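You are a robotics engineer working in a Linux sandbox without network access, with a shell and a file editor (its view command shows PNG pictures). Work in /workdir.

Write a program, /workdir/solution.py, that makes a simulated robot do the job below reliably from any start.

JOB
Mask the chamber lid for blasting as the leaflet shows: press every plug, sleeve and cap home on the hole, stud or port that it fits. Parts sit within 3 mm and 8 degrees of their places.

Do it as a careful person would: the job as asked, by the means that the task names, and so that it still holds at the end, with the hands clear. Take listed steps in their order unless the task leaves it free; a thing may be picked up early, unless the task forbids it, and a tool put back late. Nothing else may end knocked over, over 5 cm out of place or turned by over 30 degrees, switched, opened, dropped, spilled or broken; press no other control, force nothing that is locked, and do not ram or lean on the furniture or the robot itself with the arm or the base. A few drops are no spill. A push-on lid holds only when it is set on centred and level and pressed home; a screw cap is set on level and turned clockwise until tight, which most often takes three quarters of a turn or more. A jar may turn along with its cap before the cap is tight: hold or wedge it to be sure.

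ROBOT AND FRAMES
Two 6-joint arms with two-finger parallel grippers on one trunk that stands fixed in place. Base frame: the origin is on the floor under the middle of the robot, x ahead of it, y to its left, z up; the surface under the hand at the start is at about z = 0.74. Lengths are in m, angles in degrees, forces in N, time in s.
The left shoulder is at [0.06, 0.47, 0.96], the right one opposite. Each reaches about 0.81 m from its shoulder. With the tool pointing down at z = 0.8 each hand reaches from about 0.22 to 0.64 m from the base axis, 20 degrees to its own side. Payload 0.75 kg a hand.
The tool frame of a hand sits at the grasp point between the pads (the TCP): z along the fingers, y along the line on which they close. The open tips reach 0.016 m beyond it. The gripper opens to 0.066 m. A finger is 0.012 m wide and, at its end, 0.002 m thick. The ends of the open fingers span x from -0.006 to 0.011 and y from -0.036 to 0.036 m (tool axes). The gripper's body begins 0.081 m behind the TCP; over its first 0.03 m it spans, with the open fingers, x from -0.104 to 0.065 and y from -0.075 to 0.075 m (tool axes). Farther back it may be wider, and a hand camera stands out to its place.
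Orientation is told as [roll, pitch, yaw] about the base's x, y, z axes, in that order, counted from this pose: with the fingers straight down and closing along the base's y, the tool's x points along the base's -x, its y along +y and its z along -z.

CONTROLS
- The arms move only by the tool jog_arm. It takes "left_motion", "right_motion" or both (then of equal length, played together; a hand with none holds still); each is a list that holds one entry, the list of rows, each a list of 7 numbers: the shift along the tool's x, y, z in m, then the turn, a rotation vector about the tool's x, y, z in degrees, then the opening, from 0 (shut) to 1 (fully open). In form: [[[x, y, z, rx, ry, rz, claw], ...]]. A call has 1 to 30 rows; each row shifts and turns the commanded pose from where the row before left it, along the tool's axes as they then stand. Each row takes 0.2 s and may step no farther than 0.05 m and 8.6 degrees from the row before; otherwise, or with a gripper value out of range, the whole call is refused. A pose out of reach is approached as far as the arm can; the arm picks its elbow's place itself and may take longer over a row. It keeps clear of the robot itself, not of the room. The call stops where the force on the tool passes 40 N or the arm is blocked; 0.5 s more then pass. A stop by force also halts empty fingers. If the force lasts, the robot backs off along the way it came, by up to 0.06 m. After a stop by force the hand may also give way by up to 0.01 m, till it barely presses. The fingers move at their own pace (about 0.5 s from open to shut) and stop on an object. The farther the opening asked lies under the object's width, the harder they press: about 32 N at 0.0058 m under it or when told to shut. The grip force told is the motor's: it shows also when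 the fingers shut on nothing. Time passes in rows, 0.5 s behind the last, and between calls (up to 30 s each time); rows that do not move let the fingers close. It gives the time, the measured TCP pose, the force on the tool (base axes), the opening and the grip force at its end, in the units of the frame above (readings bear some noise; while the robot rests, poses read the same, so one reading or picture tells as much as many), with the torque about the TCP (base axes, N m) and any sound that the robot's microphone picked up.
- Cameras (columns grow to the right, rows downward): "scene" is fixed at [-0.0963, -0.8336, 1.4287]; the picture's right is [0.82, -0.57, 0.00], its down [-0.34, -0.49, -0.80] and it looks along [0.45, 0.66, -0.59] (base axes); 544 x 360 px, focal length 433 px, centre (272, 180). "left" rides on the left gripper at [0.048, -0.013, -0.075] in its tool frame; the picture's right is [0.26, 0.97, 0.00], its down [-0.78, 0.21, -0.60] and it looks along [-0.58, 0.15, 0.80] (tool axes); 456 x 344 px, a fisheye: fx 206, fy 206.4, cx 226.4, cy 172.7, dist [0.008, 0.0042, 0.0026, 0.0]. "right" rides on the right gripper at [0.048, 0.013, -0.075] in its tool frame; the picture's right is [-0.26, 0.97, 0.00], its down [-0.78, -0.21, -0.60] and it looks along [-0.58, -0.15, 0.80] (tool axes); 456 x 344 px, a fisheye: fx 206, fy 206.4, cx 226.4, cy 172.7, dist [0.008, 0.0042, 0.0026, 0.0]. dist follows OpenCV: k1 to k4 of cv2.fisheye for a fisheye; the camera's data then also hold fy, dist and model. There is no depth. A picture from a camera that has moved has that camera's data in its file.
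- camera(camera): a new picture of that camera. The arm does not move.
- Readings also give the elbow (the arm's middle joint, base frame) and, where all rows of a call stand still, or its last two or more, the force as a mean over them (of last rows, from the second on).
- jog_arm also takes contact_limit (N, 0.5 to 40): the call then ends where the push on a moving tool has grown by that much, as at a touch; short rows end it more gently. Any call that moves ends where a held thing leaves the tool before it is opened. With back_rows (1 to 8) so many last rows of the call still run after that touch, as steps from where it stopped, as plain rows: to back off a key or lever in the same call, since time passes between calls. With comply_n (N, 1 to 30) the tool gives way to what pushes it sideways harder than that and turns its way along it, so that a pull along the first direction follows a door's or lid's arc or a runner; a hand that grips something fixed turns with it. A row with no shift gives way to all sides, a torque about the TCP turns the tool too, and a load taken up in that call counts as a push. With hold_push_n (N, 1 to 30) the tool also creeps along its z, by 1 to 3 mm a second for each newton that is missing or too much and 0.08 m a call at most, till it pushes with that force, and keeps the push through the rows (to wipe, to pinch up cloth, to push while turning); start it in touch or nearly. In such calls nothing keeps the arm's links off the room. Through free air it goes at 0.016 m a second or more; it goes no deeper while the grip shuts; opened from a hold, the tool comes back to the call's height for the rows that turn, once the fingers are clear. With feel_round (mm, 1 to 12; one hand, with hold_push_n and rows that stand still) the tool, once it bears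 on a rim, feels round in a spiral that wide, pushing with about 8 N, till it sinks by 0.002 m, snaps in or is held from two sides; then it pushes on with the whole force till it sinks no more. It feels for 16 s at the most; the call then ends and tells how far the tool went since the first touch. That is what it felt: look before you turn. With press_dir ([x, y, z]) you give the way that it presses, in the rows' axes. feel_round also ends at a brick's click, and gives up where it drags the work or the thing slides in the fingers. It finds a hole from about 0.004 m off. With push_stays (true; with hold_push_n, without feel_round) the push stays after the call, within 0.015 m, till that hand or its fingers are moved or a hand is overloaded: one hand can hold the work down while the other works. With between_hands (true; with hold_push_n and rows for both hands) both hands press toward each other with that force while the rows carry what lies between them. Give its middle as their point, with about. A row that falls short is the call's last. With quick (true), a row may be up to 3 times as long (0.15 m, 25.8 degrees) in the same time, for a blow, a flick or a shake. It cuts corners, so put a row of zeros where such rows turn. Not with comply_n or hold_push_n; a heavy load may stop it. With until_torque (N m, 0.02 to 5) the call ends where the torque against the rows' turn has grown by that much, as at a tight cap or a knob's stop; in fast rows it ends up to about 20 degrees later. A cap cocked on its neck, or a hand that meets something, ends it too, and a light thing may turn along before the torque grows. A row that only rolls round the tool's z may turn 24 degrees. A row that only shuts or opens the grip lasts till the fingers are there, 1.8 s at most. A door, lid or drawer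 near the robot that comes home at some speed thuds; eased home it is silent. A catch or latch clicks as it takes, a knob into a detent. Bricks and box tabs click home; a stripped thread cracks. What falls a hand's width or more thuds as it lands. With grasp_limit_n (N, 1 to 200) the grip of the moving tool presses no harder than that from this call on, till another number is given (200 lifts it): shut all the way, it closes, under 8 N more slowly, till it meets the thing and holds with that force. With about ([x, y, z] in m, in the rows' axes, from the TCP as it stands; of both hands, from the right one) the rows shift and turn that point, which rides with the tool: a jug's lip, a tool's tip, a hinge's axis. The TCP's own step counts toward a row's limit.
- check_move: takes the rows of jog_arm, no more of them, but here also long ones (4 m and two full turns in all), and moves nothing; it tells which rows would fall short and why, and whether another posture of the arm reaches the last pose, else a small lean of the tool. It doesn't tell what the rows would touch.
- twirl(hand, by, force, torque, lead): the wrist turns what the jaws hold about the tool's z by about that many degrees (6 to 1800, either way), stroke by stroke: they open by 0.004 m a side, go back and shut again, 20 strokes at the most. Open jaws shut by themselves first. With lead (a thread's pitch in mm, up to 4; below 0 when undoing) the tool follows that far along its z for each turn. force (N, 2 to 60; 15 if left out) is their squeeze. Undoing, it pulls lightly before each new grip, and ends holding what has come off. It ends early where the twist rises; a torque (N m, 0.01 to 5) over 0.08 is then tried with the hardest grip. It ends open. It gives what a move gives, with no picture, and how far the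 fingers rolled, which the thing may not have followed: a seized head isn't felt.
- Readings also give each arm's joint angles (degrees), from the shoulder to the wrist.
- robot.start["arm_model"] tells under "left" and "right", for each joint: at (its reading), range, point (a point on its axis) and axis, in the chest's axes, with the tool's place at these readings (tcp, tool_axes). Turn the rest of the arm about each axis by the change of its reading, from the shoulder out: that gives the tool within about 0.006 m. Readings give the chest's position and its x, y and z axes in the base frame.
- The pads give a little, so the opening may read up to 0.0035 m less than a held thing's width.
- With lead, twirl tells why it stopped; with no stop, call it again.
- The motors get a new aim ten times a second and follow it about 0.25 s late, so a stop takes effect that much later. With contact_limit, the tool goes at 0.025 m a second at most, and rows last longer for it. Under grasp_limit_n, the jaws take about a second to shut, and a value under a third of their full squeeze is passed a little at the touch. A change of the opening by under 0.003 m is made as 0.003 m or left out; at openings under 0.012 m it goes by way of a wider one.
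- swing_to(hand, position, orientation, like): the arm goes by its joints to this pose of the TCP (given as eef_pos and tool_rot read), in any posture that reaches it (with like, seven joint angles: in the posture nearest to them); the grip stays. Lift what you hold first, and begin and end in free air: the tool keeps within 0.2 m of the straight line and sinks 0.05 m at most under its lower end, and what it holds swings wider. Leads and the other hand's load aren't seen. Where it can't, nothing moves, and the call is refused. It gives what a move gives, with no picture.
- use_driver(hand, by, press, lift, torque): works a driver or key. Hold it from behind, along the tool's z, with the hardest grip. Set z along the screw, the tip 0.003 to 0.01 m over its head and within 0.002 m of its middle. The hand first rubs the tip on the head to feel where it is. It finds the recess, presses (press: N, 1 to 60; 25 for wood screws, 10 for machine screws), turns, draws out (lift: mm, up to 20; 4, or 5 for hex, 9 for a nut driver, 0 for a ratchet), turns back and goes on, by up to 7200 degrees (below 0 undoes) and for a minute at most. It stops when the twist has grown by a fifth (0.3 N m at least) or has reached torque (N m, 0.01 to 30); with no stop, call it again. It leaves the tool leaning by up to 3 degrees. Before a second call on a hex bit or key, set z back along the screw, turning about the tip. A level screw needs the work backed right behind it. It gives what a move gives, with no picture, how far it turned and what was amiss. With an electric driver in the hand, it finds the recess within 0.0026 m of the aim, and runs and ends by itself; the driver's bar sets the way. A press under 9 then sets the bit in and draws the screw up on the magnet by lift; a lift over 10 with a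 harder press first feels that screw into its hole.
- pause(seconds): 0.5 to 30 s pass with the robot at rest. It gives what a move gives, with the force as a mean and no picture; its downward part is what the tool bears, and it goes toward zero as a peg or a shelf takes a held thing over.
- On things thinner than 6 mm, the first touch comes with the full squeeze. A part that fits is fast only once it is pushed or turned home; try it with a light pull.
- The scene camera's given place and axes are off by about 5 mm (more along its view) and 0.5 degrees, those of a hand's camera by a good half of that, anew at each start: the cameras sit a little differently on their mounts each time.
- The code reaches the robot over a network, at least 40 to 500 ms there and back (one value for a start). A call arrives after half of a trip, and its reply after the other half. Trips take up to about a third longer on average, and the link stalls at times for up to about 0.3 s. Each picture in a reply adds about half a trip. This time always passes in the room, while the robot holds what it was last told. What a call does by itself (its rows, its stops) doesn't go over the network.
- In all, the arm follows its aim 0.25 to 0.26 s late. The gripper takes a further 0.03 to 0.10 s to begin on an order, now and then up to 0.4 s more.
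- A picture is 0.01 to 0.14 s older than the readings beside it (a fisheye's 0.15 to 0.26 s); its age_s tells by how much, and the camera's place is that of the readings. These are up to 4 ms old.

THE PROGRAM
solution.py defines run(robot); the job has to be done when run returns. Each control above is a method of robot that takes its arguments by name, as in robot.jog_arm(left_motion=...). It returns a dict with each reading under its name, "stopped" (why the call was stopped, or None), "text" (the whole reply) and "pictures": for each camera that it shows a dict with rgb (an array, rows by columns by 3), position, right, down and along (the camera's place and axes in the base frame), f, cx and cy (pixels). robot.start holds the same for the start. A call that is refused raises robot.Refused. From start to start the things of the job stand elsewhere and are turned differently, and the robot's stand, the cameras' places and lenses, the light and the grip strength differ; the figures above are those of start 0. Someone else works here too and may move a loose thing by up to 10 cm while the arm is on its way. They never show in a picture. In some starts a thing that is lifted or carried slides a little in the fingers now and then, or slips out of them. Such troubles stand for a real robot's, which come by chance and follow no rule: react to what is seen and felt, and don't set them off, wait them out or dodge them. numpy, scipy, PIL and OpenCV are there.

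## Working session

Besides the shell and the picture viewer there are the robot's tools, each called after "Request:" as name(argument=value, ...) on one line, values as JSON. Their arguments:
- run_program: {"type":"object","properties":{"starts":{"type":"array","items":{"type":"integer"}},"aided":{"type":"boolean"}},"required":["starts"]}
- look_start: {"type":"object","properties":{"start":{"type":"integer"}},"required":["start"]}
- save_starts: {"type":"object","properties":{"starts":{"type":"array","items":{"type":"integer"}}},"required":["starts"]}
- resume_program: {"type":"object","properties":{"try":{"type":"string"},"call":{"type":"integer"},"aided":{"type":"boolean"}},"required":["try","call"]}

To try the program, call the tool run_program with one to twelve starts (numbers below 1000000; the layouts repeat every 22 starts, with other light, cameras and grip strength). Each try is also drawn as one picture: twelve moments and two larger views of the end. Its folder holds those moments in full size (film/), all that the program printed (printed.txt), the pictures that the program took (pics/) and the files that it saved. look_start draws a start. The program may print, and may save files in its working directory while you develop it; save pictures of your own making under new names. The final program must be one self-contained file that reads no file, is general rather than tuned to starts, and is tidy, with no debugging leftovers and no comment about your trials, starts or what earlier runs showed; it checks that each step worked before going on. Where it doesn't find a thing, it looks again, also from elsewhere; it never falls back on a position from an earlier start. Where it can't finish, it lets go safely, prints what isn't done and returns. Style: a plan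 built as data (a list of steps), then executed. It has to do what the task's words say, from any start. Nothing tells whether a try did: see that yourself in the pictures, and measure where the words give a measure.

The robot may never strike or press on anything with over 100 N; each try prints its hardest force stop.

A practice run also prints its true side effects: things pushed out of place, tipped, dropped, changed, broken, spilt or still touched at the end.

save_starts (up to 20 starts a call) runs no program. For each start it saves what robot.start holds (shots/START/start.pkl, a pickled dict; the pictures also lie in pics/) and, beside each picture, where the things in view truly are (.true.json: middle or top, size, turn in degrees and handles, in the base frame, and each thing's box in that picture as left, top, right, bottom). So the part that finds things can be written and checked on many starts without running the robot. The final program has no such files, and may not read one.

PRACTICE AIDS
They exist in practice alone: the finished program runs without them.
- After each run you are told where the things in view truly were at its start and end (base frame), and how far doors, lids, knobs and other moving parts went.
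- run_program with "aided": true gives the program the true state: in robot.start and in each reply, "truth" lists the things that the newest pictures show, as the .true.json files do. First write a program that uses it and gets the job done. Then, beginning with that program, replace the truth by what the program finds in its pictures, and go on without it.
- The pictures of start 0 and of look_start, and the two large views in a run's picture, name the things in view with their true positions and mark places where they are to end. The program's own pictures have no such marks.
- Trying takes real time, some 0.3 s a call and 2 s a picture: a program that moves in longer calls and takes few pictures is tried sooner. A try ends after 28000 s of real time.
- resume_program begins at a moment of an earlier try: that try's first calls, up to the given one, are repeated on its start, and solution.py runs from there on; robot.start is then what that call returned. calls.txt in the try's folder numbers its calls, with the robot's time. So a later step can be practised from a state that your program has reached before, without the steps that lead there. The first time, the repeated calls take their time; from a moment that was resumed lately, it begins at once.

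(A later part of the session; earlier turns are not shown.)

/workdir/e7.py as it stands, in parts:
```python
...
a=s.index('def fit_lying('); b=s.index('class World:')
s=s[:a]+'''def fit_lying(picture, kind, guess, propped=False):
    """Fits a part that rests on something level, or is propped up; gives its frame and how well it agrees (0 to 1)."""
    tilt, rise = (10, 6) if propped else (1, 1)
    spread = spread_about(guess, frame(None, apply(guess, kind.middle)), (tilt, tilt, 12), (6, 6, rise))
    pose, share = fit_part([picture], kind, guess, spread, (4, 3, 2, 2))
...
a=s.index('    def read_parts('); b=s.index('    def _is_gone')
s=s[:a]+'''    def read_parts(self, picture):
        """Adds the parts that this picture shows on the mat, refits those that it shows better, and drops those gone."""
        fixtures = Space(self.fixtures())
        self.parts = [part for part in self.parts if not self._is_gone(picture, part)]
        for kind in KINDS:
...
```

Request:
run_program(starts=[362,363,364,365,366,367,368,369,370,371,372,373])

```text
start 362: the program ran to its end; ended at 1463 s after 666 calls; force stops 0; side effects: none; picture: runs/043_start362/film.png
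truly, at the start (base frame, m): small masking plug middle [0.509, 0.167, 0.747], turned 113.0 degrees; small masking plug middle [0.291, 0.024, 0.747], turned -178.0 degrees; small masking plug middle [0.359, 0.038, 0.747], turned -85.0 degrees; small masking plug middle [0.578, 0.123, 0.747], turned 114.0 degrees; large masking plug middle [0.389, -0.038, 0.749], turned -127.0 degrees; large masking plug middle [0.613, 0.004, 0.749], turned 116.0 degrees; large masking plug middle [0.354, -0.105, 0.749], turned -133.0 degrees; stud sleeve middle [0.535, 0.266, 0.747], turned -128.0 degrees; stud sleeve middle [0.445, 0.114, 0.747], turned 160.0 degrees; slot plug middle [0.461, -0.231, 0.749], turned 172.0 degrees; wide port cap middle [0.63, 0.235, 0.747], turned -117.0 degrees; wide port cap middle [0.324, -0.025, 0.747], turned -1.0 degrees; narrow port cap middle [0.328, 0.096, 0.747], turned 78.0 degrees; narrow port cap middle [0.366, -0.42, 0.747], turned 7.0 degrees
truly, at the end (base frame, m): small masking plug middle [0.441, -0.144, 0.78], turned 126.0 degrees; small masking plug middle [0.441, 0.064, 0.78], turned 77.0 degrees; small masking plug middle [0.549, -0.144, 0.78], turned -106.0 degrees; small masking plug middle [0.549, 0.064, 0.781], turned 101.0 degrees; large masking plug middle [0.447, -0.092, 0.78], turned -171.0 degrees; large masking plug middle [0.447, -0.04, 0.78], turned 171.0 degrees; large masking plug middle [0.448, 0.012, 0.781], turned -170.0 degrees; stud sleeve middle [0.487, 0.016, 0.789], turned -160.0 degrees; stud sleeve middle [0.487, -0.096, 0.789], turned -179.0 degrees; slot plug middle [0.487, -0.04, 0.792], turned 90.0 degrees; wide port cap middle [0.533, -0.076, 0.806], turned 129.0 degrees; wide port cap middle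 [0.533, -0.004, 0.806], turned 68.0 degrees; narrow port cap middle [0.501, 0.071, 0.811], turned 134.0 degrees; narrow port cap middle [0.501, -0.151, 0.811], turned 79.0 degrees; pole rod middle [0.525, 0.687, 0.782], turned -90.0 degrees; pole rod middle [0.525, 0.739, 0.782], turned -90.0 degrees
Setback: the hand did not get there
The lid is masked.

start 363: the program ran to its end; ended at 2017 s after 906 calls; force stops 0; side effects: none; picture: runs/043_start363/film.png
truly, at the start (base frame, m): small masking plug middle [0.559, 0.354, 0.747], turned 3.0 degrees; small masking plug middle [0.443, 0.28, 0.747], turned 145.0 degrees; small masking plug middle [0.553, 0.311, 0.747], turned 98.0 degrees; small masking plug middle [0.608, 0.176, 0.747], turned -112.0 degrees; large masking plug middle [0.61, 0.018, 0.749], turned 126.0 degrees; large masking plug middle [0.357, -0.334, 0.749], turned 177.0 degrees; large masking plug middle [0.521, -0.242, 0.749], turned 51.0 degrees; stud sleeve middle [0.674, 0.088, 0.747], turned 82.0 degrees; stud sleeve middle [0.411, 0.087, 0.747], turned 37.0 degrees; slot plug middle [0.354, 0.107, 0.749], turned 106.0 degrees; wide port cap middle [0.369, 0.517, 0.747], turned 3.0 degrees; wide port cap middle [0.542, -0.175, 0.747], turned -33.0 degrees; narrow port cap middle [0.633, 0.355, 0.747], turned 117.0 degrees; narrow port cap middle [0.314, -0.282, 0.747], turned -170.0 degrees
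truly, at the end (base frame, m): small masking plug middle [0.441, 0.164, 0.78], turned -138.0 degrees; small masking plug middle [0.549, -0.044, 0.78], turned -173.0 degrees; small masking plug middle [0.549, 0.164, 0.78], turned 93.0 degrees; small masking plug middle [0.441, -0.044, 0.78], turned 88.0 degrees; large masking plug middle [0.447, 0.008, 0.78], turned 60.0 degrees; large masking plug middle [0.447, 0.06, 0.781], turned -157.0 degrees; large masking plug middle [0.447, 0.112, 0.78], turned 178.0 degrees; stud sleeve middle [0.487, 0.004, 0.789], turned 140.0 degrees; stud sleeve middle [0.487, 0.116, 0.789], turned -161.0 degrees; slot plug middle [0.487, 0.06, 0.792], turned 90.0 degrees; wide port cap middle [0.533, 0.096, 0.807], turned -95.0 degrees; wide port cap middle [0.533, 0.024, 0.806], turned -55.0 degrees; narrow port cap middle [0.501, -0.051, 0.811], turned -15.0 degrees; narrow port cap middle [0.501, 0.171, 0.811], turned -143.0 degrees
Setback: the jaws missed a large plug
Setback: the slot plug does not go in at the slot
Setback: a narrow cap is not as it was seen
The lid is masked.

start 364: the program ran to its end; ended at 1656 s after 765 calls; force stops 0; side effects: none; picture: runs/043_start364/film.png
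truly, at the start (base frame, m): small masking plug middle [0.587, 0.184, 0.747], turned -22.0 degrees; small masking plug middle [0.397, 0.033, 0.747], turned -56.0 degrees; small masking plug middle [0.26, 0.247, 0.747], turned 136.0 degrees; small masking plug middle [0.615, -0.139, 0.747], turned -120.0 degrees; large masking plug middle [0.346, -0.205, 0.749], turned -123.0 degrees; large masking plug middle [0.287, -0.441, 0.749], turned 22.0 degrees; large masking plug middle [0.477, -0.51, 0.749], turned 13.0 degrees; stud sleeve middle [0.268, -0.055, 0.747], turned 117.0 degrees; slot plug middle [0.434, -0.341, 0.749], turned 170.0 degrees; wide port cap middle [0.282, -0.128, 0.747], turned -42.0 degrees; wide port cap middle [0.294, -0.286, 0.747], turned -153.0 degrees; narrow port cap middle [0.274, 0.085, 0.747], turned 114.0 degrees; narrow port cap middle [0.482, -0.449, 0.747], turned -132.0 degrees; leaflet middle [0.664, -0.425, 0.873], turned -90.0 degrees
truly, at the end (base frame, m): small masking plug middle [0.391, -0.036, 0.78], turned 96.0 degrees; small masking plug middle [0.499, -0.243, 0.78], turned -109.0 degrees; small masking plug middle [0.498, -0.036, 0.781], turned 87.0 degrees; small masking plug middle [0.391, -0.244, 0.78], turned -81.0 degrees; large masking plug middle [0.397, -0.088, 0.78], turned -173.0 degrees; large masking plug middle [0.397, -0.14, 0.78], turned 136.0 degrees; large masking plug middle [0.397, -0.192, 0.78], turned -75.0 degrees; stud sleeve middle [0.437, -0.084, 0.789], turned -174.0 degrees; stud sleeve middle [0.437, -0.196, 0.789], turned 175.0 degrees; slot plug middle [0.437, -0.14, 0.792], turned 90.0 degrees; wide port cap middle [0.483, -0.104, 0.806], turned 176.0 degrees; wide port cap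 middle [0.483, -0.176, 0.806], turned 95.0 degrees; narrow port cap middle [0.451, -0.029, 0.811], turned 35.0 degrees; narrow port cap middle [0.451, -0.251, 0.811], turned 144.0 degrees; filament middle [0.39, 0.549, 0.756], turned -90.0 degrees; pole rod middle [0.475, 0.587, 0.782], turned -90.0 degrees
Setback: a large plug is not as it was seen
Setback: the hand did not get there
Setback: the hand did not get there
Setback: a narrow cap lies the other way up
The lid is masked.

start 365: the program ran to its end; ended at 1673 s after 760 calls; force stops 0; side effects: none; picture: runs/043_start365/film.png
truly, at the start (base frame, m): small masking plug middle [0.363, 0.265, 0.747], turned 151.0 degrees; small masking plug middle [0.291, 0.032, 0.747], turned -160.0 degrees; small masking plug middle [0.491, 0.134, 0.747], turned 106.0 degrees; large masking plug middle [0.464, -0.133, 0.749], turned -45.0 degrees; large masking plug middle [0.405, -0.153, 0.749], turned -1.0 degrees; large masking plug middle [0.307, -0.085, 0.749], turned -10.0 degrees; stud sleeve middle [0.248, 0.091, 0.747], turned 147.0 degrees; stud sleeve middle [0.324, 0.456, 0.747], turned -119.0 degrees; slot plug middle [0.383, -0.198, 0.749], turned 1.0 degrees; wide port cap middle [0.258, 0.152, 0.747], turned 150.0 degrees; wide port cap middle [0.236, -0.023, 0.747], turned -116.0 degrees; narrow port cap middle [0.478, 0.294, 0.747], turned -53.0 degrees; narrow port cap middle [0.423, -0.264, 0.747], turned -106.0 degrees; leaflet middle [0.61, -0.206, 0.873], turned -90.0 degrees
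truly, at the end (base frame, m): small masking plug middle [0.341, 0.164, 0.78], turned -140.0 degrees; small masking plug middle [0.449, -0.044, 0.781], turned -74.0 degrees; small masking plug middle [0.449, 0.165, 0.781], turned 78.0 degrees; small masking plug middle [0.341, -0.045, 0.78], turned -56.0 degrees; large masking plug middle [0.347, 0.112, 0.78], turned -140.0 degrees; large masking plug middle [0.347, 0.06, 0.78], turned -86.0 degrees; large masking plug middle [0.347, 0.008, 0.78], turned -112.0 degrees; stud sleeve middle [0.387, 0.004, 0.789], turned 159.0 degrees; stud sleeve middle [0.387, 0.116, 0.789], turned -176.0 degrees; slot plug middle [0.387, 0.06, 0.792], turned 90.0 degrees; wide port cap middle [0.433, 0.096, 0.806], turned -38.0 degrees; wide port cap middle [0.433, 0.024, 0.806], turned -9.0 degrees; narrow port cap middle [0.401, 0.171, 0.811], turned 108.0 degrees; narrow port cap middle [0.401, -0.051, 0.811], turned -115.0 degrees; pole rod middle [0.425, 0.787, 0.782], turned -90.0 degrees
Setback: a small plug is not as it was seen
Setback: the sleeve does not go in at the right stud
The lid is masked.

start 366: the program ran to its end; ended at 1446 s after 672 calls; force stops 0; side effects: none; picture: runs/043_start366/film.png
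truly, at the start (base frame, m): small masking plug middle [0.535, 0.287, 0.747], turned 132.0 degrees; small masking plug middle [0.496, 0.356, 0.747], turned 71.0 degrees; small masking plug middle [0.272, 0.107, 0.747], turned 155.0 degrees; small masking plug middle [0.417, 0.427, 0.747], turned 110.0 degrees; large masking plug middle [0.423, -0.268, 0.749], turned -120.0 degrees; large masking plug middle [0.506, -0.405, 0.749], turned -110.0 degrees; large masking plug middle [0.345, -0.132, 0.749], turned -119.0 degrees; stud sleeve middle [0.479, 0.206, 0.747], turned 103.0 degrees; stud sleeve middle [0.274, 0.296, 0.747], turned -97.0 degrees; slot plug middle [0.27, -0.325, 0.749], turned 63.0 degrees; wide port cap middle [0.319, 0.039, 0.747], turned -40.0 degrees; wide port cap middle [0.55, 0.025, 0.747], turned -131.0 degrees; narrow port cap middle [0.609, 0.121, 0.747], turned 65.0 degrees; narrow port cap middle [0.286, -0.077, 0.747], turned -52.0 degrees; leaflet middle [0.664, -0.251, 0.873], turned -88.0 degrees
truly, at the end (base frame, m): small masking plug middle [0.499, -0.095, 0.781], turned 150.0 degrees; small masking plug middle [0.499, 0.114, 0.78], turned 91.0 degrees; small masking plug middle [0.392, -0.094, 0.78], turned 163.0 degrees; small masking plug middle [0.391, 0.114, 0.781], turned -140.0 degrees; large masking plug middle [0.397, 0.062, 0.78], turned -91.0 degrees; large masking plug middle [0.398, 0.01, 0.781], turned -169.0 degrees; large masking plug middle [0.397, -0.042, 0.78], turned 175.0 degrees; stud sleeve middle [0.437, -0.046, 0.789], turned 149.0 degrees; stud sleeve middle [0.437, 0.066, 0.789], turned -165.0 degrees; slot plug middle [0.437, 0.01, 0.792], turned 90.0 degrees; wide port cap middle [0.483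, -0.026, 0.806], turned -36.0 degrees; wide port cap middle [0.483, 0.046, 0.806], turned -63.0 degrees; narrow port cap middle [0.451, -0.101, 0.811], turned -112.0 degrees; narrow port cap middle [0.451, 0.121, 0.811], turned 108.0 degrees; filament middle [0.39, 0.699, 0.756], turned -90.0 degrees
Setback: a small plug is not as it was seen
The lid is masked.

start 367: the program ran to its end; ended at 1560 s after 709 calls; force stops 0; side effects: none; picture: runs/043_start367/film.png
truly, at the start (base frame, m): small masking plug middle [0.286, 0.459, 0.747], turned 55.0 degrees; small masking plug middle [0.578, 0.389, 0.747], turned 151.0 degrees; small masking plug middle [0.47, 0.198, 0.747], turned -38.0 degrees; small masking plug middle [0.291, 0.046, 0.747], turned 105.0 degrees; large masking plug middle [0.59, 0.042, 0.749], turned 4.0 degrees; large masking plug middle [0.314, -0.142, 0.749], turned -57.0 degrees; large masking plug middle [0.287, -0.071, 0.749], turned -161.0 degrees; stud sleeve middle [0.256, 0.348, 0.747], turned -105.0 degrees; stud sleeve middle [0.286, 0.26, 0.747], turned 151.0 degrees; slot plug middle [0.307, -0.338, 0.75], turned 80.0 degrees; wide port cap middle [0.417, 0.281, 0.747], turned 163.0 degrees; wide port cap middle [0.421, -0.407, 0.747], turned 100.0 degrees; narrow port cap middle [0.667, 0.196, 0.747], turned -27.0 degrees; narrow port cap middle [0.472, -0.207, 0.747], turned -121.0 degrees; leaflet middle [0.648, -0.283, 0.873], turned -90.0 degrees
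truly, at the end (base frame, m): small masking plug middle [0.499, 0.114, 0.78], turned 79.0 degrees; small masking plug middle [0.499, -0.095, 0.78], turned 146.0 degrees; small masking plug middle [0.391, -0.094, 0.78], turned 141.0 degrees; small masking plug middle [0.39, 0.114, 0.781], turned 148.0 degrees; large masking plug middle [0.397, -0.042, 0.78], turned 168.0 degrees; large masking plug middle [0.397, 0.01, 0.78], turned -171.0 degrees; large masking plug middle [0.397, 0.062, 0.78], turned 160.0 degrees; stud sleeve middle [0.437, -0.046, 0.789], turned 175.0 degrees; stud sleeve middle [0.437, 0.066, 0.789], turned 178.0 degrees; slot plug middle [0.437, 0.01, 0.792], turned 91.0 degrees; wide port cap middle [0.483, 0.046, 0.806], turned -175.0 degrees; wide port cap middle [0.483, -0.026, 0.806], turned 43.0 degrees; narrow port cap middle [0.451, -0.101, 0.811], turned -90.0 degrees; narrow port cap middle [0.451, 0.121, 0.811], turned 157.0 degrees; pole rod middle [0.475, 0.737, 0.782], turned -90.0 degrees; leaflet middle [0.648, -0.283, 0.873], turned -90.0 degrees
The lid is masked.

start 368: the program ran to its end; ended at 1446 s after 727 calls; force stops 0; side effects: none; picture: runs/043_start368/film.png
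truly, at the start (base frame, m): small masking plug middle [0.354, 0.177, 0.747], turned -31.0 degrees; small masking plug middle [0.536, -0.039, 0.747], turned -150.0 degrees; small masking plug middle [0.373, -0.119, 0.747], turned 171.0 degrees; small masking plug middle [0.292, -0.098, 0.747], turned 158.0 degrees; large masking plug middle [0.308, -0.507, 0.749], turned -151.0 degrees; large masking plug middle [0.452, -0.675, 0.749], turned -112.0 degrees; large masking plug middle [0.364, -0.403, 0.749], turned 95.0 degrees; stud sleeve middle [0.621, -0.287, 0.747], turned -66.0 degrees; stud sleeve middle [0.329, -0.014, 0.747], turned -123.0 degrees; slot plug middle [0.326, -0.317, 0.749], turned 63.0 degrees; wide port cap middle [0.36, -0.242, 0.747], turned 57.0 degrees; wide port cap middle [0.468, -0.54, 0.747], turned -166.0 degrees; narrow port cap middle [0.632, -0.205, 0.747], turned -102.0 degrees; narrow port cap middle [0.55, -0.428, 0.747], turned 141.0 degrees; leaflet middle [0.703, -0.542, 0.873], turned -91.0 degrees
truly, at the end (base frame, m): small masking plug middle [0.549, -0.344, 0.78], turned -102.0 degrees; small masking plug middle [0.441, -0.344, 0.78], turned -56.0 degrees; small masking plug middle [0.549, -0.136, 0.78], turned -162.0 degrees; small masking plug middle [0.441, -0.136, 0.781], turned 177.0 degrees; large masking plug middle [0.447, -0.292, 0.78], turned 160.0 degrees; large masking plug middle [0.447, -0.188, 0.78], turned 160.0 degrees; large masking plug middle [0.447, -0.24, 0.78], turned -8.0 degrees; stud sleeve middle [0.487, -0.296, 0.789], turned 151.0 degrees; slot plug middle [0.487, -0.24, 0.792], turned 90.0 degrees; wide port cap middle [0.533, -0.204, 0.806], turned 24.0 degrees; wide port cap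 middle [0.533, -0.276, 0.806], turned 89.0 degrees; narrow port cap middle [0.501, -0.351, 0.811], turned 145.0 degrees; pole rod middle [0.525, 0.487, 0.782], turned -90.0 degrees; pole rod middle [0.525, 0.539, 0.782], turned -90.0 degrees; pole rod middle [0.525, 0.591, 0.782], turned -90.0 degrees; source plate middle [0.44, 0.635, 0.745], turned -92.0 degrees
Setback: the hand did not get there
Setback: the hand did not get there
The lid is masked.

start 369: the program ran to its end; ended at 1389 s after 661 calls; force stops 0; side effects: none; picture: runs/043_start369/film.png
truly, at the start (base frame, m): small masking plug middle [0.425, 0.285, 0.747], turned 112.0 degrees; small masking plug middle [0.368, 0.303, 0.747], turned 97.0 degrees; small masking plug middle [0.341, 0.036, 0.747], turned 121.0 degrees; small masking plug middle [0.308, 0.215, 0.747], turned 132.0 degrees; large masking plug middle [0.281, -0.213, 0.749], turned -23.0 degrees; large masking plug middle [0.509, -0.355, 0.749], turned -11.0 degrees; large masking plug middle [0.402, -0.383, 0.749], turned 22.0 degrees; stud sleeve middle [0.558, 0.202, 0.747], turned 110.0 degrees; stud sleeve middle [0.298, -0.129, 0.747], turned -174.0 degrees; slot plug middle [0.309, -0.035, 0.749], turned -37.0 degrees; wide port cap middle [0.505, 0.117, 0.747], turned -5.0 degrees; wide port cap middle [0.289, -0.477, 0.747], turned 120.0 degrees; narrow port cap middle [0.401, 0.136, 0.747], turned 70.0 degrees; narrow port cap middle [0.436, -0.295, 0.747], turned -92.0 degrees; leaflet middle [0.66, -0.334, 0.873], turned -90.0 degrees
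truly, at the end (base frame, m): small masking plug middle [0.499, -0.194, 0.78], turned 50.0 degrees; small masking plug middle [0.391, -0.194, 0.78], turned -13.0 degrees; small masking plug middle [0.499, 0.014, 0.78], turned 88.0 degrees; small masking plug middle [0.391, 0.014, 0.78], turned 95.0 degrees; large masking plug middle [0.397, -0.09, 0.78], turned 159.0 degrees; large masking plug middle [0.397, -0.142, 0.781], turned 140.0 degrees; large masking plug middle [0.397, -0.038, 0.781], turned 156.0 degrees; stud sleeve middle [0.437, -0.146, 0.789], turned -180.0 degrees; stud sleeve middle [0.437, -0.034, 0.789], turned -172.0 degrees; slot plug middle [0.436, -0.09, 0.793], turned 90.0 degrees; wide port cap middle [0.483, -0.054, 0.806], turned 46.0 degrees; wide port cap middle [0.483, -0.126, 0.806], turned -46.0 degrees; narrow port cap middle [0.451, 0.021, 0.811], turned 104.0 degrees; narrow port cap middle [0.451, -0.201, 0.811], turned -168.0 degrees; leaflet middle [0.66, -0.334, 0.873], turned -90.0 degrees
The lid is masked.

start 370: the program ran to its end; ended at 1749 s after 829 calls; force stops 0; side effects: none; picture: runs/043_start370/film.png
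truly, at the start (base frame, m): small masking plug middle [0.637, 0.189, 0.747], turned -39.0 degrees; small masking plug middle [0.33, 0.253, 0.747], turned -177.0 degrees; small masking plug middle [0.611, 0.112, 0.747], turned 33.0 degrees; small masking plug middle [0.531, 0.194, 0.747], turned 107.0 degrees; large masking plug middle [0.314, -0.112, 0.749], turned -55.0 degrees; large masking plug middle [0.509, -0.226, 0.749], turned 119.0 degrees; large masking plug middle [0.493, -0.339, 0.749], turned -96.0 degrees; stud sleeve middle [0.522, 0.338, 0.747], turned 4.0 degrees; stud sleeve middle [0.378, 0.112, 0.747], turned 76.0 degrees; slot plug middle [0.529, -0.25, 0.749], turned -53.0 degrees; wide port cap middle [0.338, -0.024, 0.747], turned -162.0 degrees; wide port cap middle [0.491, -0.461, 0.747], turned -9.0 degrees; narrow port cap middle [0.468, 0.315, 0.747], turned -163.0 degrees; narrow port cap middle [0.634, -0.035, 0.747], turned -121.0 degrees
truly, at the end (base frame, m): small masking plug middle [0.441, -0.144, 0.78], turned 170.0 degrees; small masking plug middle [0.548, -0.144, 0.78], turned 154.0 degrees; small masking plug middle [0.441, 0.064, 0.78], turned -167.0 degrees; small masking plug middle [0.549, 0.064, 0.78], turned 111.0 degrees; large masking plug middle [0.447, 0.012, 0.78], turned -159.0 degrees; large masking plug middle [0.446, -0.092, 0.781], turned 124.0 degrees; large masking plug middle [0.447, -0.04, 0.78], turned 177.0 degrees; stud sleeve middle [0.487, 0.016, 0.789], turned 177.0 degrees; stud sleeve middle [0.487, -0.096, 0.789], turned -159.0 degrees; slot plug middle [0.487, -0.04, 0.792], turned 90.0 degrees; wide port cap middle [0.533, -0.004, 0.806], turned 104.0 degrees; wide port cap middle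 [0.533, -0.076, 0.806], turned -46.0 degrees; narrow port cap middle [0.501, 0.071, 0.811], turned 162.0 degrees; narrow port cap middle [0.501, -0.151, 0.811], turned 140.0 degrees; pole rod middle [0.525, 0.687, 0.782], turned -90.0 degrees; pole rod middle [0.525, 0.739, 0.782], turned -90.0 degrees
Setback: a sleeve does not show well in the hand
The lid is masked.

start 371: the program ran to its end; ended at 1761 s after 759 calls; force stops 0; side effects: none; picture: runs/043_start371/film.png
truly, at the start (base frame, m): small masking plug middle [0.597, 0.174, 0.747], turned 103.0 degrees; small masking plug middle [0.357, 0.336, 0.747], turned 77.0 degrees; small masking plug middle [0.431, 0.173, 0.747], turned -173.0 degrees; small masking plug middle [0.309, 0.243, 0.747], turned 154.0 degrees; large masking plug middle [0.383, -0.024, 0.749], turned 90.0 degrees; large masking plug middle [0.593, 0.023, 0.749], turned 140.0 degrees; large masking plug middle [0.347, -0.175, 0.749], turned 93.0 degrees; stud sleeve middle [0.529, 0.252, 0.747], turned 10.0 degrees; stud sleeve middle [0.369, 0.059, 0.747], turned -35.0 degrees; slot plug middle [0.314, -0.096, 0.749], turned 89.0 degrees; wide port cap middle [0.731, 0.218, 0.747], turned 60.0 degrees; wide port cap middle [0.346, 0.129, 0.747], turned -69.0 degrees; narrow port cap middle [0.459, 0.403, 0.747], turned -118.0 degrees; narrow port cap middle [0.479, -0.333, 0.747], turned -8.0 degrees; leaflet middle [0.694, -0.277, 0.873], turned -89.0 degrees
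truly, at the end (base frame, m): small masking plug middle [0.549, -0.094, 0.78], turned 116.0 degrees; small masking plug middle [0.441, -0.095, 0.78], turned 140.0 degrees; small masking plug middle [0.441, 0.114, 0.78], turned -157.0 degrees; small masking plug middle [0.549, 0.114, 0.78], turned 89.0 degrees; large masking plug middle [0.448, 0.062, 0.781], turned 98.0 degrees; large masking plug middle [0.447, -0.042, 0.78], turned -122.0 degrees; large masking plug middle [0.447, 0.01, 0.78], turned -164.0 degrees; stud sleeve middle [0.487, 0.066, 0.789], turned -169.0 degrees; stud sleeve middle [0.487, -0.046, 0.789], turned 165.0 degrees; slot plug middle [0.487, 0.01, 0.792], turned 90.0 degrees; wide port cap middle [0.533, -0.026, 0.806], turned 17.0 degrees; wide port cap middle [0.533, 0.046, 0.806], turned 1.0 degrees; narrow port cap middle [0.501, 0.121, 0.811], turned 31.0 degrees; narrow port cap middle [0.501, -0.101, 0.811], turned 10.0 degrees
The lid is masked.

start 372: the program ran to its end; ended at 1494 s after 704 calls; force stops 1, the hardest at 40 N; side effects: none; picture: runs/043_start372/film.png
truly, at the start (base frame, m): small masking plug middle [0.503, 0.39, 0.747], turned -66.0 degrees; small masking plug middle [0.389, 0.381, 0.747], turned 112.0 degrees; small masking plug middle [0.428, 0.05, 0.747], turned 174.0 degrees; small masking plug middle [0.444, 0.007, 0.747], turned 13.0 degrees; large masking plug middle [0.367, -0.37, 0.749], turned -125.0 degrees; large masking plug middle [0.346, -0.21, 0.749], turned -112.0 degrees; stud sleeve middle [0.638, 0.406, 0.747], turned -115.0 degrees; stud sleeve middle [0.517, 0.258, 0.747], turned 96.0 degrees; slot plug middle [0.361, -0.11, 0.749], turned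 153.0 degrees; wide port cap middle [0.638, 0.224, 0.747], turned 147.0 degrees; wide port cap middle [0.507, -0.334, 0.747], turned 178.0 degrees; narrow port cap middle [0.529, 0.319, 0.747], turned -98.0 degrees; narrow port cap middle [0.378, -0.266, 0.747], turned -17.0 degrees
truly, at the end (base frame, m): small masking plug middle [0.599, 0.114, 0.78], turned 20.0 degrees; small masking plug middle [0.491, 0.114, 0.78], turned -138.0 degrees; small masking plug middle [0.599, -0.094, 0.78], turned -86.0 degrees; small masking plug middle [0.491, -0.094, 0.78], turned -164.0 degrees; large masking plug middle [0.497, 0.062, 0.78], turned -147.0 degrees; large masking plug middle [0.497, 0.01, 0.78], turned -147.0 degrees; large masking plug middle [0.497, -0.042, 0.78], turned -170.0 degrees; stud sleeve middle [0.537, -0.046, 0.789], turned 160.0 degrees; stud sleeve middle [0.537, 0.066, 0.789], turned -166.0 degrees; slot plug middle [0.537, 0.01, 0.792], turned 90.0 degrees; wide port cap middle [0.583, -0.026, 0.806], turned 61.0 degrees; wide port cap middle [0.583, 0.046, 0.806], turned 87.0 degrees; narrow port cap middle [0.551, 0.121, 0.811], turned -89.0 degrees; narrow port cap middle [0.551, -0.101, 0.811], turned -140.0 degrees
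Setback: a small plug is not as it was seen
The lid is masked.

start 373: the program ran to its end; ended at 1844 s after 799 calls; force stops 1, the hardest at 40 N; side effects: none; picture: runs/043_start373/film.png
truly, at the start (base frame, m): small masking plug middle [0.531, 0.076, 0.747], turned -41.0 degrees; small masking plug middle [0.401, 0.022, 0.747], turned -142.0 degrees; small masking plug middle [0.551, 0.16, 0.747], turned 106.0 degrees; small masking plug middle [0.47, 0.157, 0.747], turned 30.0 degrees; large masking plug middle [0.325, -0.128, 0.749], turned 58.0 degrees; large masking plug middle [0.411, -0.393, 0.749], turned -129.0 degrees; large masking plug middle [0.458, -0.48, 0.749], turned 128.0 degrees; stud sleeve middle [0.577, -0.105, 0.747], turned 29.0 degrees; stud sleeve middle [0.268, 0.201, 0.747], turned 24.0 degrees; slot plug middle [0.286, -0.51, 0.749], turned -16.0 degrees; wide port cap middle [0.476, 0.304, 0.747], turned -102.0 degrees; wide port cap middle [0.4, -0.334, 0.747], turned -176.0 degrees; narrow port cap middle [0.283, 0.13, 0.747], turned -155.0 degrees; narrow port cap middle [0.29, -0.231, 0.747], turned -110.0 degrees; leaflet middle [0.668, -0.393, 0.873], turned -90.0 degrees
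truly, at the end (base frame, m): small masking plug middle [0.391, -0.244, 0.78], turned 127.0 degrees; small masking plug middle [0.499, -0.244, 0.78], turned 78.0 degrees; small masking plug middle [0.391, -0.036, 0.78], turned 69.0 degrees; small masking plug middle [0.499, -0.036, 0.78], turned 85.0 degrees; large masking plug middle [0.397, -0.192, 0.78], turned 137.0 degrees; large masking plug middle [0.397, -0.14, 0.781], turned 138.0 degrees; large masking plug middle [0.397, -0.088, 0.781], turned 176.0 degrees; stud sleeve middle [0.437, -0.196, 0.789], turned 176.0 degrees; stud sleeve middle [0.437, -0.084, 0.789], turned 139.0 degrees; slot plug middle [0.437, -0.14, 0.792], turned 90.0 degrees; wide port cap middle [0.483, -0.176, 0.806], turned -55.0 degrees; wide port cap middle [0.483, -0.104, 0.806], turned -62.0 degrees; narrow port cap middle [0.451, -0.029, 0.811], turned -147.0 degrees; narrow port cap middle [0.451, -0.251, 0.811], turned -165.0 degrees; pole rod middle [0.475, 0.587, 0.782], turned -90.0 degrees; pole rod middle [0.475, 0.639, 0.782], turned -90.0 degrees
Setback: a small plug is not as it was seen
The lid is masked.
```

```bash
cd /workdir; grep -iE "stop" runs/043_start37[23]/calls.txt | head; cat > t74.py <<'E'
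import glob,cv2,numpy as np,os
ims=[]
for run in sorted(glob.glob('runs/043_*')):
    pics=sorted(glob.glob(run+'/pics/*.png'),key=lambda p:int(os.path.basename(p).split('_')[0]))
    for p in pics[-2:]:
        im=cv2.imread(p); cv2.putText(im,run[-3:]+' '+os.path.basename(p)[:-4],(4,330),0,0.8,(0,255,255),2); ims.append(cv2.resize(im,(304,229),interpolation=cv2.INTER_AREA))
cv2.imwrite('tmp/a.png',np.vstack([np.hstack(ims[i:i+6]) for i in range(0,len(ims),6)]))
pics=sorted(glob.glob('runs/043_start368/pics/*.png'),key=lambda p:int(os.path.basename(p).split('_')[0]))
cv2.imwrite('tmp/b.png',np.hstack([cv2.resize(cv2.imread(p),None,fx=2,fy=2,interpolation=cv2.INTER_CUBIC) for p in pics[-2:]]))
E
python t74.py
```

```text
(no output)
```

View /workdir/tmp/a.png

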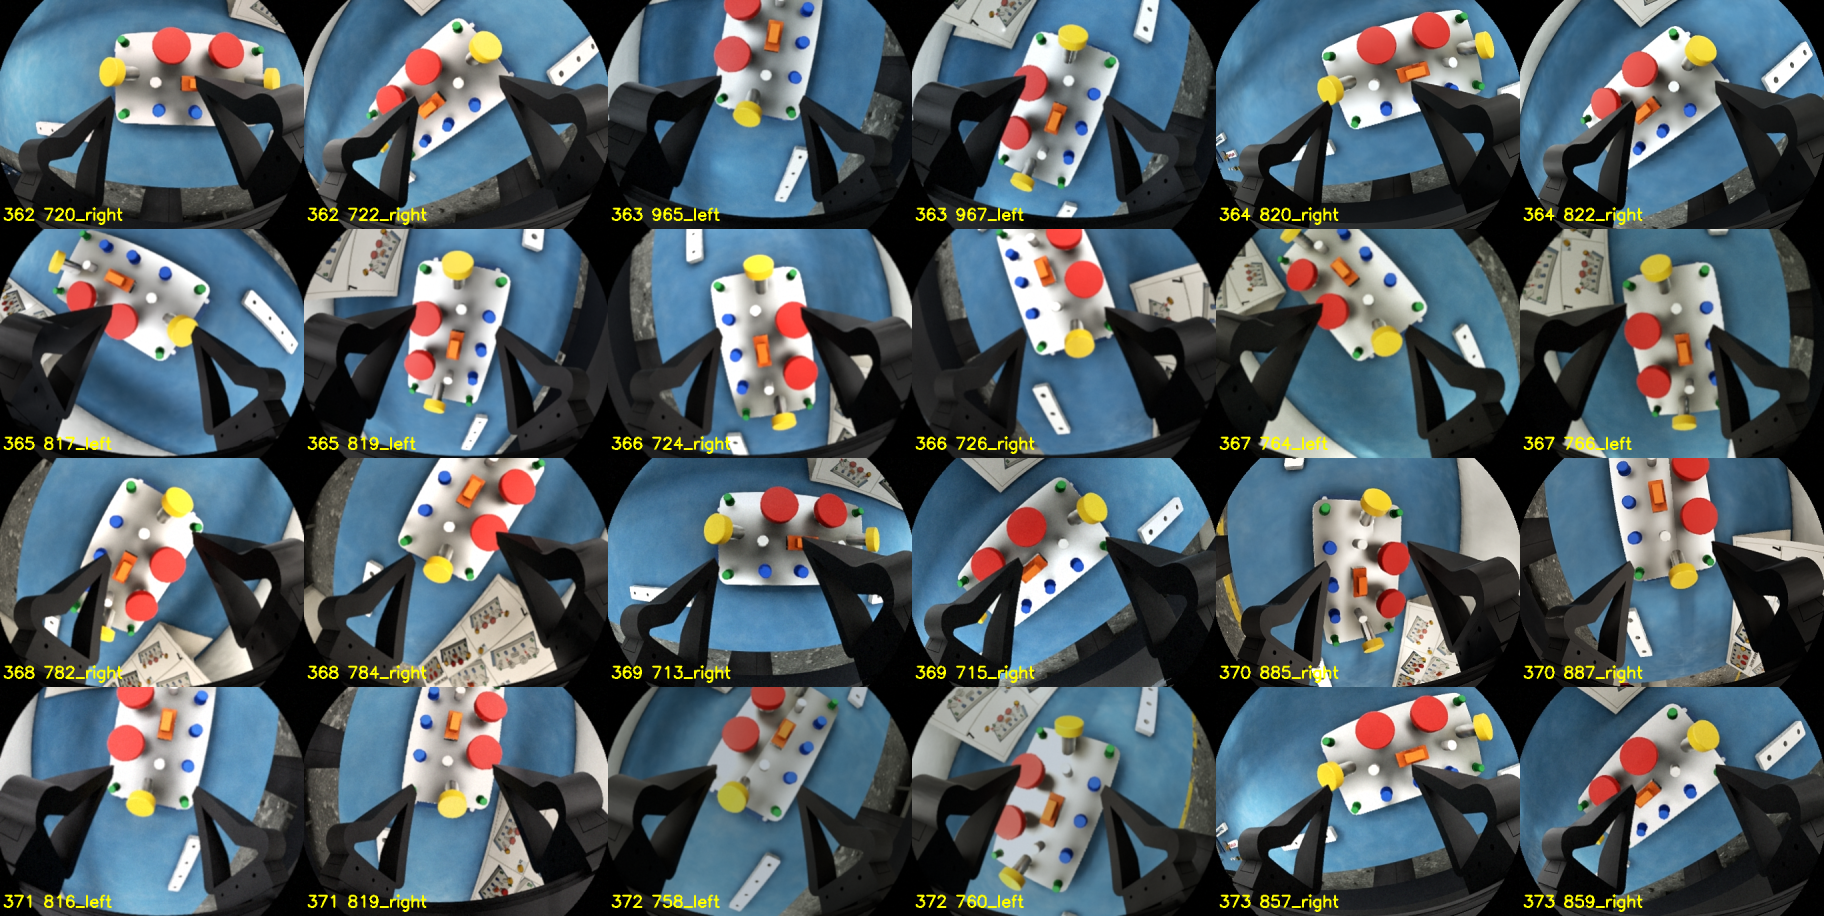

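View /workdir/tmp/b.png

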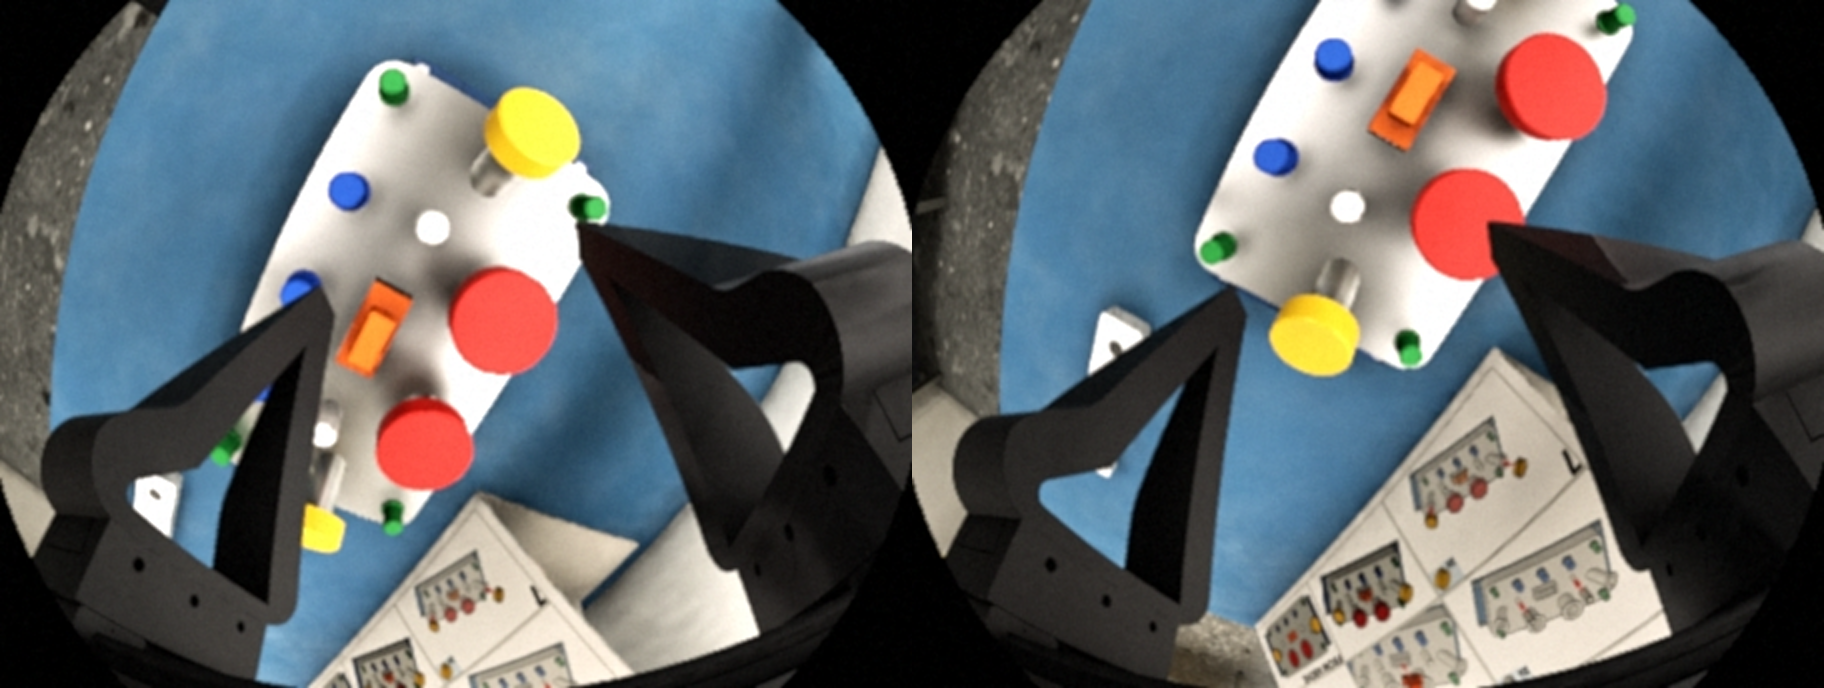

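```bash
cd /workdir && for s in 372 373 369; do echo "$s: $(grep swing_to runs/043_start$s/calls.txt | awk '{printf "%s ", $1}')"; done; python - <<'E'
import glob,os,cv2,numpy as np
ims=[]
def add(p,t):
    im=cv2.imread(p); cv2.putText(im,t+' '+os.path.basename(p)[:-4],(4,330),0,0.8,(0,255,255),2); ims.append(cv2.resize(im,(256,193),interpolation=cv2.INTER_AREA))
def pics(run): return sorted(glob.glob(run+'/pics/*.png'),key=lambda p:int(os.path.basename(p).split('_')[0]))[3:]
for s in (372,373):
    run=f'runs/043_start{s}'; C=[l.split() for l in open(run+'/calls.txt')]
    sw=[int(c[0]) for c in C if c[-1]=='swing_to'][2:]; cam=[int(c[0]) for c in C if c[-1]=='camera']
    for a,b in zip(sw,sw[1:]):
        if b-a<=4: print(s,a,b); add(pics(run)[max(i for i,c in enumerate(cam) if c<a)],str(s))
for p in pics('runs/043_start364')[-34:-2]: add(p,'364')
while len(ims)%7: ims.append(0*ims[0])
cv2.imwrite('tmp/a.png',np.vstack([np.hstack(ims[i:i+7]) for i in range(0,len(ims),7)]))
E
cmp solution.py runs/043_start373/solution.py && echo same-as-run; grep -nE "open\(|pickle|imwrite|truth|print\(|\bstart [0-9]|trial|debug" solution.py; sed -n 1,30p solution.py
```

```text
372: 1 2 86 95 98 108 122 153 164 195 208 255 284 295 327 341 369 404 416 468 511 522 568 579 620 632 660 672 698 
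373: 1 2 101 119 122 169 202 211 267 281 306 339 349 390 403 466 480 555 568 614 626 651 666 716 725 754 782 794 
369: 1 2 94 105 127 156 167 200 215 237 270 296 307 332 377 418 461 510 523 553 565 593 617 644 656 
372 95 98
373 119 122
same-as-run
2430:                print(f"Setback: {trouble}")
2454:            print(f"Passed over the {name}")
2507:        print(f"Gave up: {trouble}")
2510:    print("Not masked: " + ", ".join(bare) if bare else "The lid is masked.")
"""Masks the chamber lid: plugs, sleeves and caps are found, turned upright and pressed home."""
import copy
import functools
import itertools
from dataclasses import dataclass, replace

import cv2
import numpy as np
from scipy.sparse.csgraph import dijkstra
from scipy.spatial.transform import Rotation

MM = 0.001
DEG = np.pi / 180
EX, EY, EZ = np.eye(3)


# ---------------------------------------------------------------- rigid geometry

def unit(v):
    v = np.asarray(v, float)
    return v / (np.linalg.norm(v, axis=-1, keepdims=True) + 1e-12)


def rot(vector):
    """Rotation matrix of a rotation vector."""
    return cv2.Rodrigues(np.asarray(vector, float))[0]


def rotvec(matrix):
    return Rotation.from_matrix(matrix).as_rotvec()
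```

View /workdir/tmp/a.png

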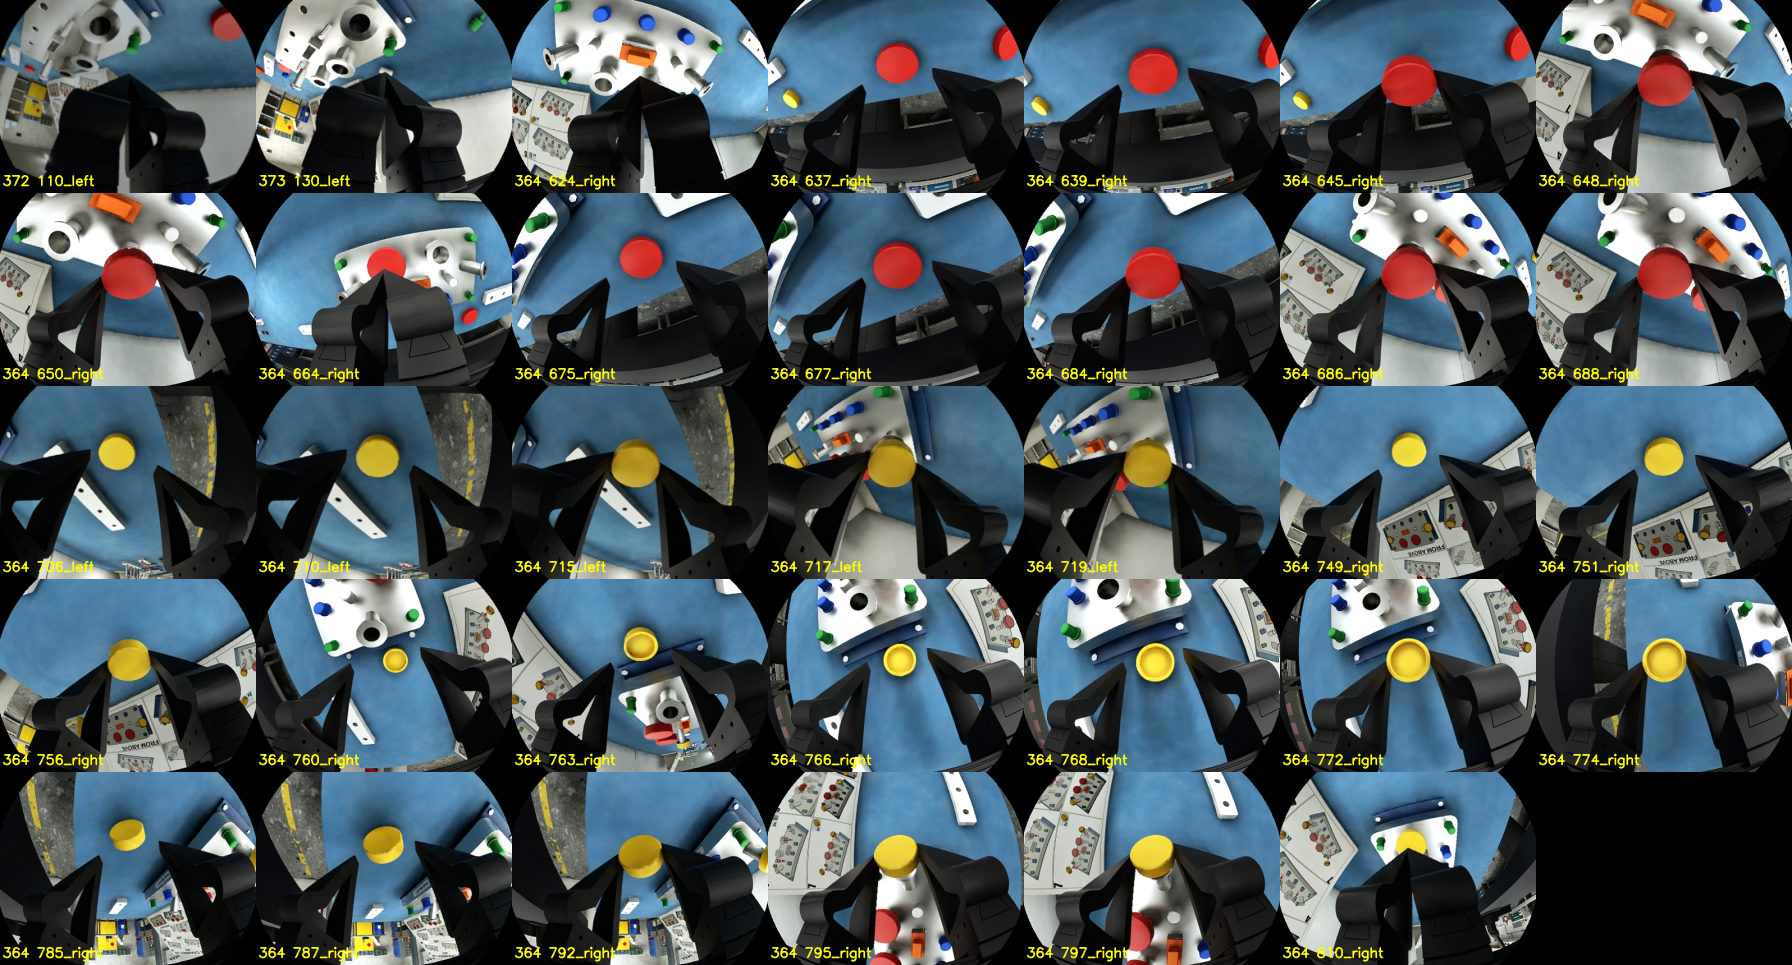

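```bash
cd /workdir && python - <<'E'
import glob,os,cv2,numpy as np
ims=[]
def add(p,t):
    im=cv2.imread(p); cv2.putText(im,t+' '+os.path.basename(p)[:-4],(4,330),0,0.8,(0,255,255),2); ims.append(cv2.resize(im,(304,229),interpolation=cv2.INTER_AREA))
def pics(run): return sorted(glob.glob(run+'/pics/*.png'),key=lambda p:int(os.path.basename(p).split('_')[0]))[3:]
for s in range(362,374):
    run=f'runs/043_start{s}'; C=[l.split() for l in open(run+'/calls.txt')]
    sw=[int(c[0]) for c in C if c[-1]=='swing_to'][2:]; cam=[int(c[0]) for c in C if c[-1]=='camera']
    for a in sw:
        i=max(i for i,c in enumerate(cam) if c<a)
        if a-cam[i]<=4:
            print(s,a,a-cam[i]); [add(p,str(s)) for p in pics(run)[i:i+3]]
while len(ims)%6: ims.append(0*ims[0])
cv2.imwrite('tmp/a.png',np.vstack([np.hstack(ims[i:i+6]) for i in range(0,len(ims),6)]))
E
```

```text
363 550 2
364 471 3
364 701 2
```

View /workdir/tmp/a.png

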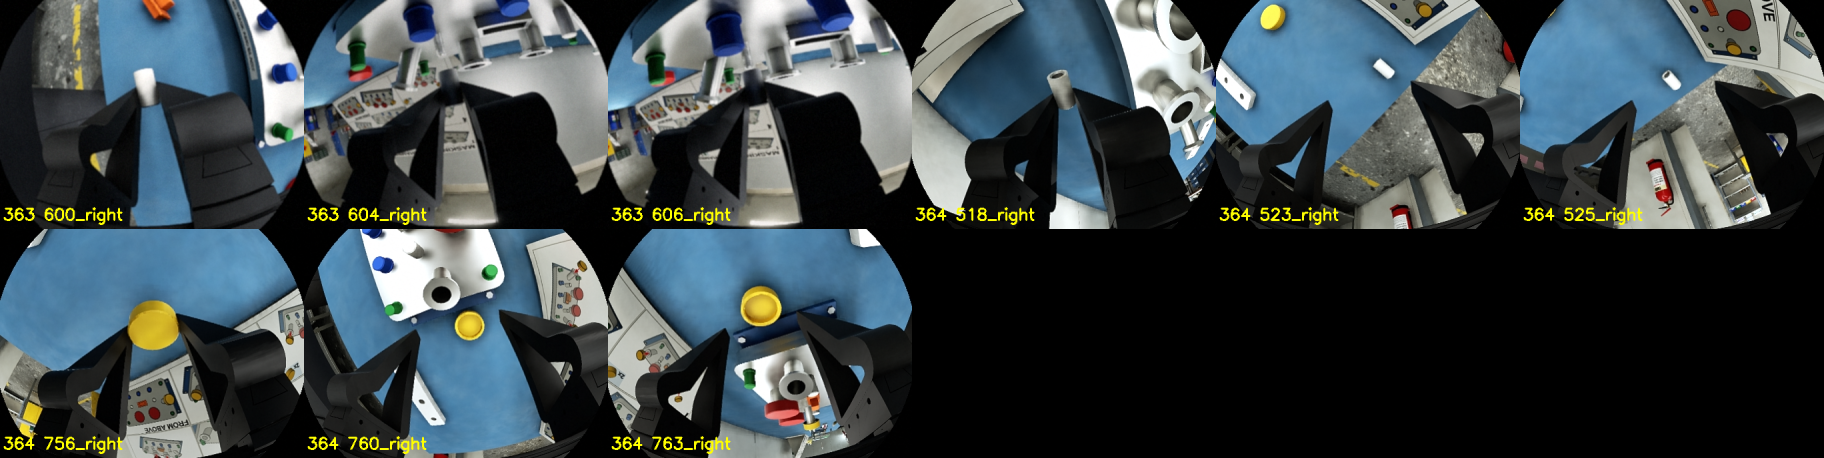

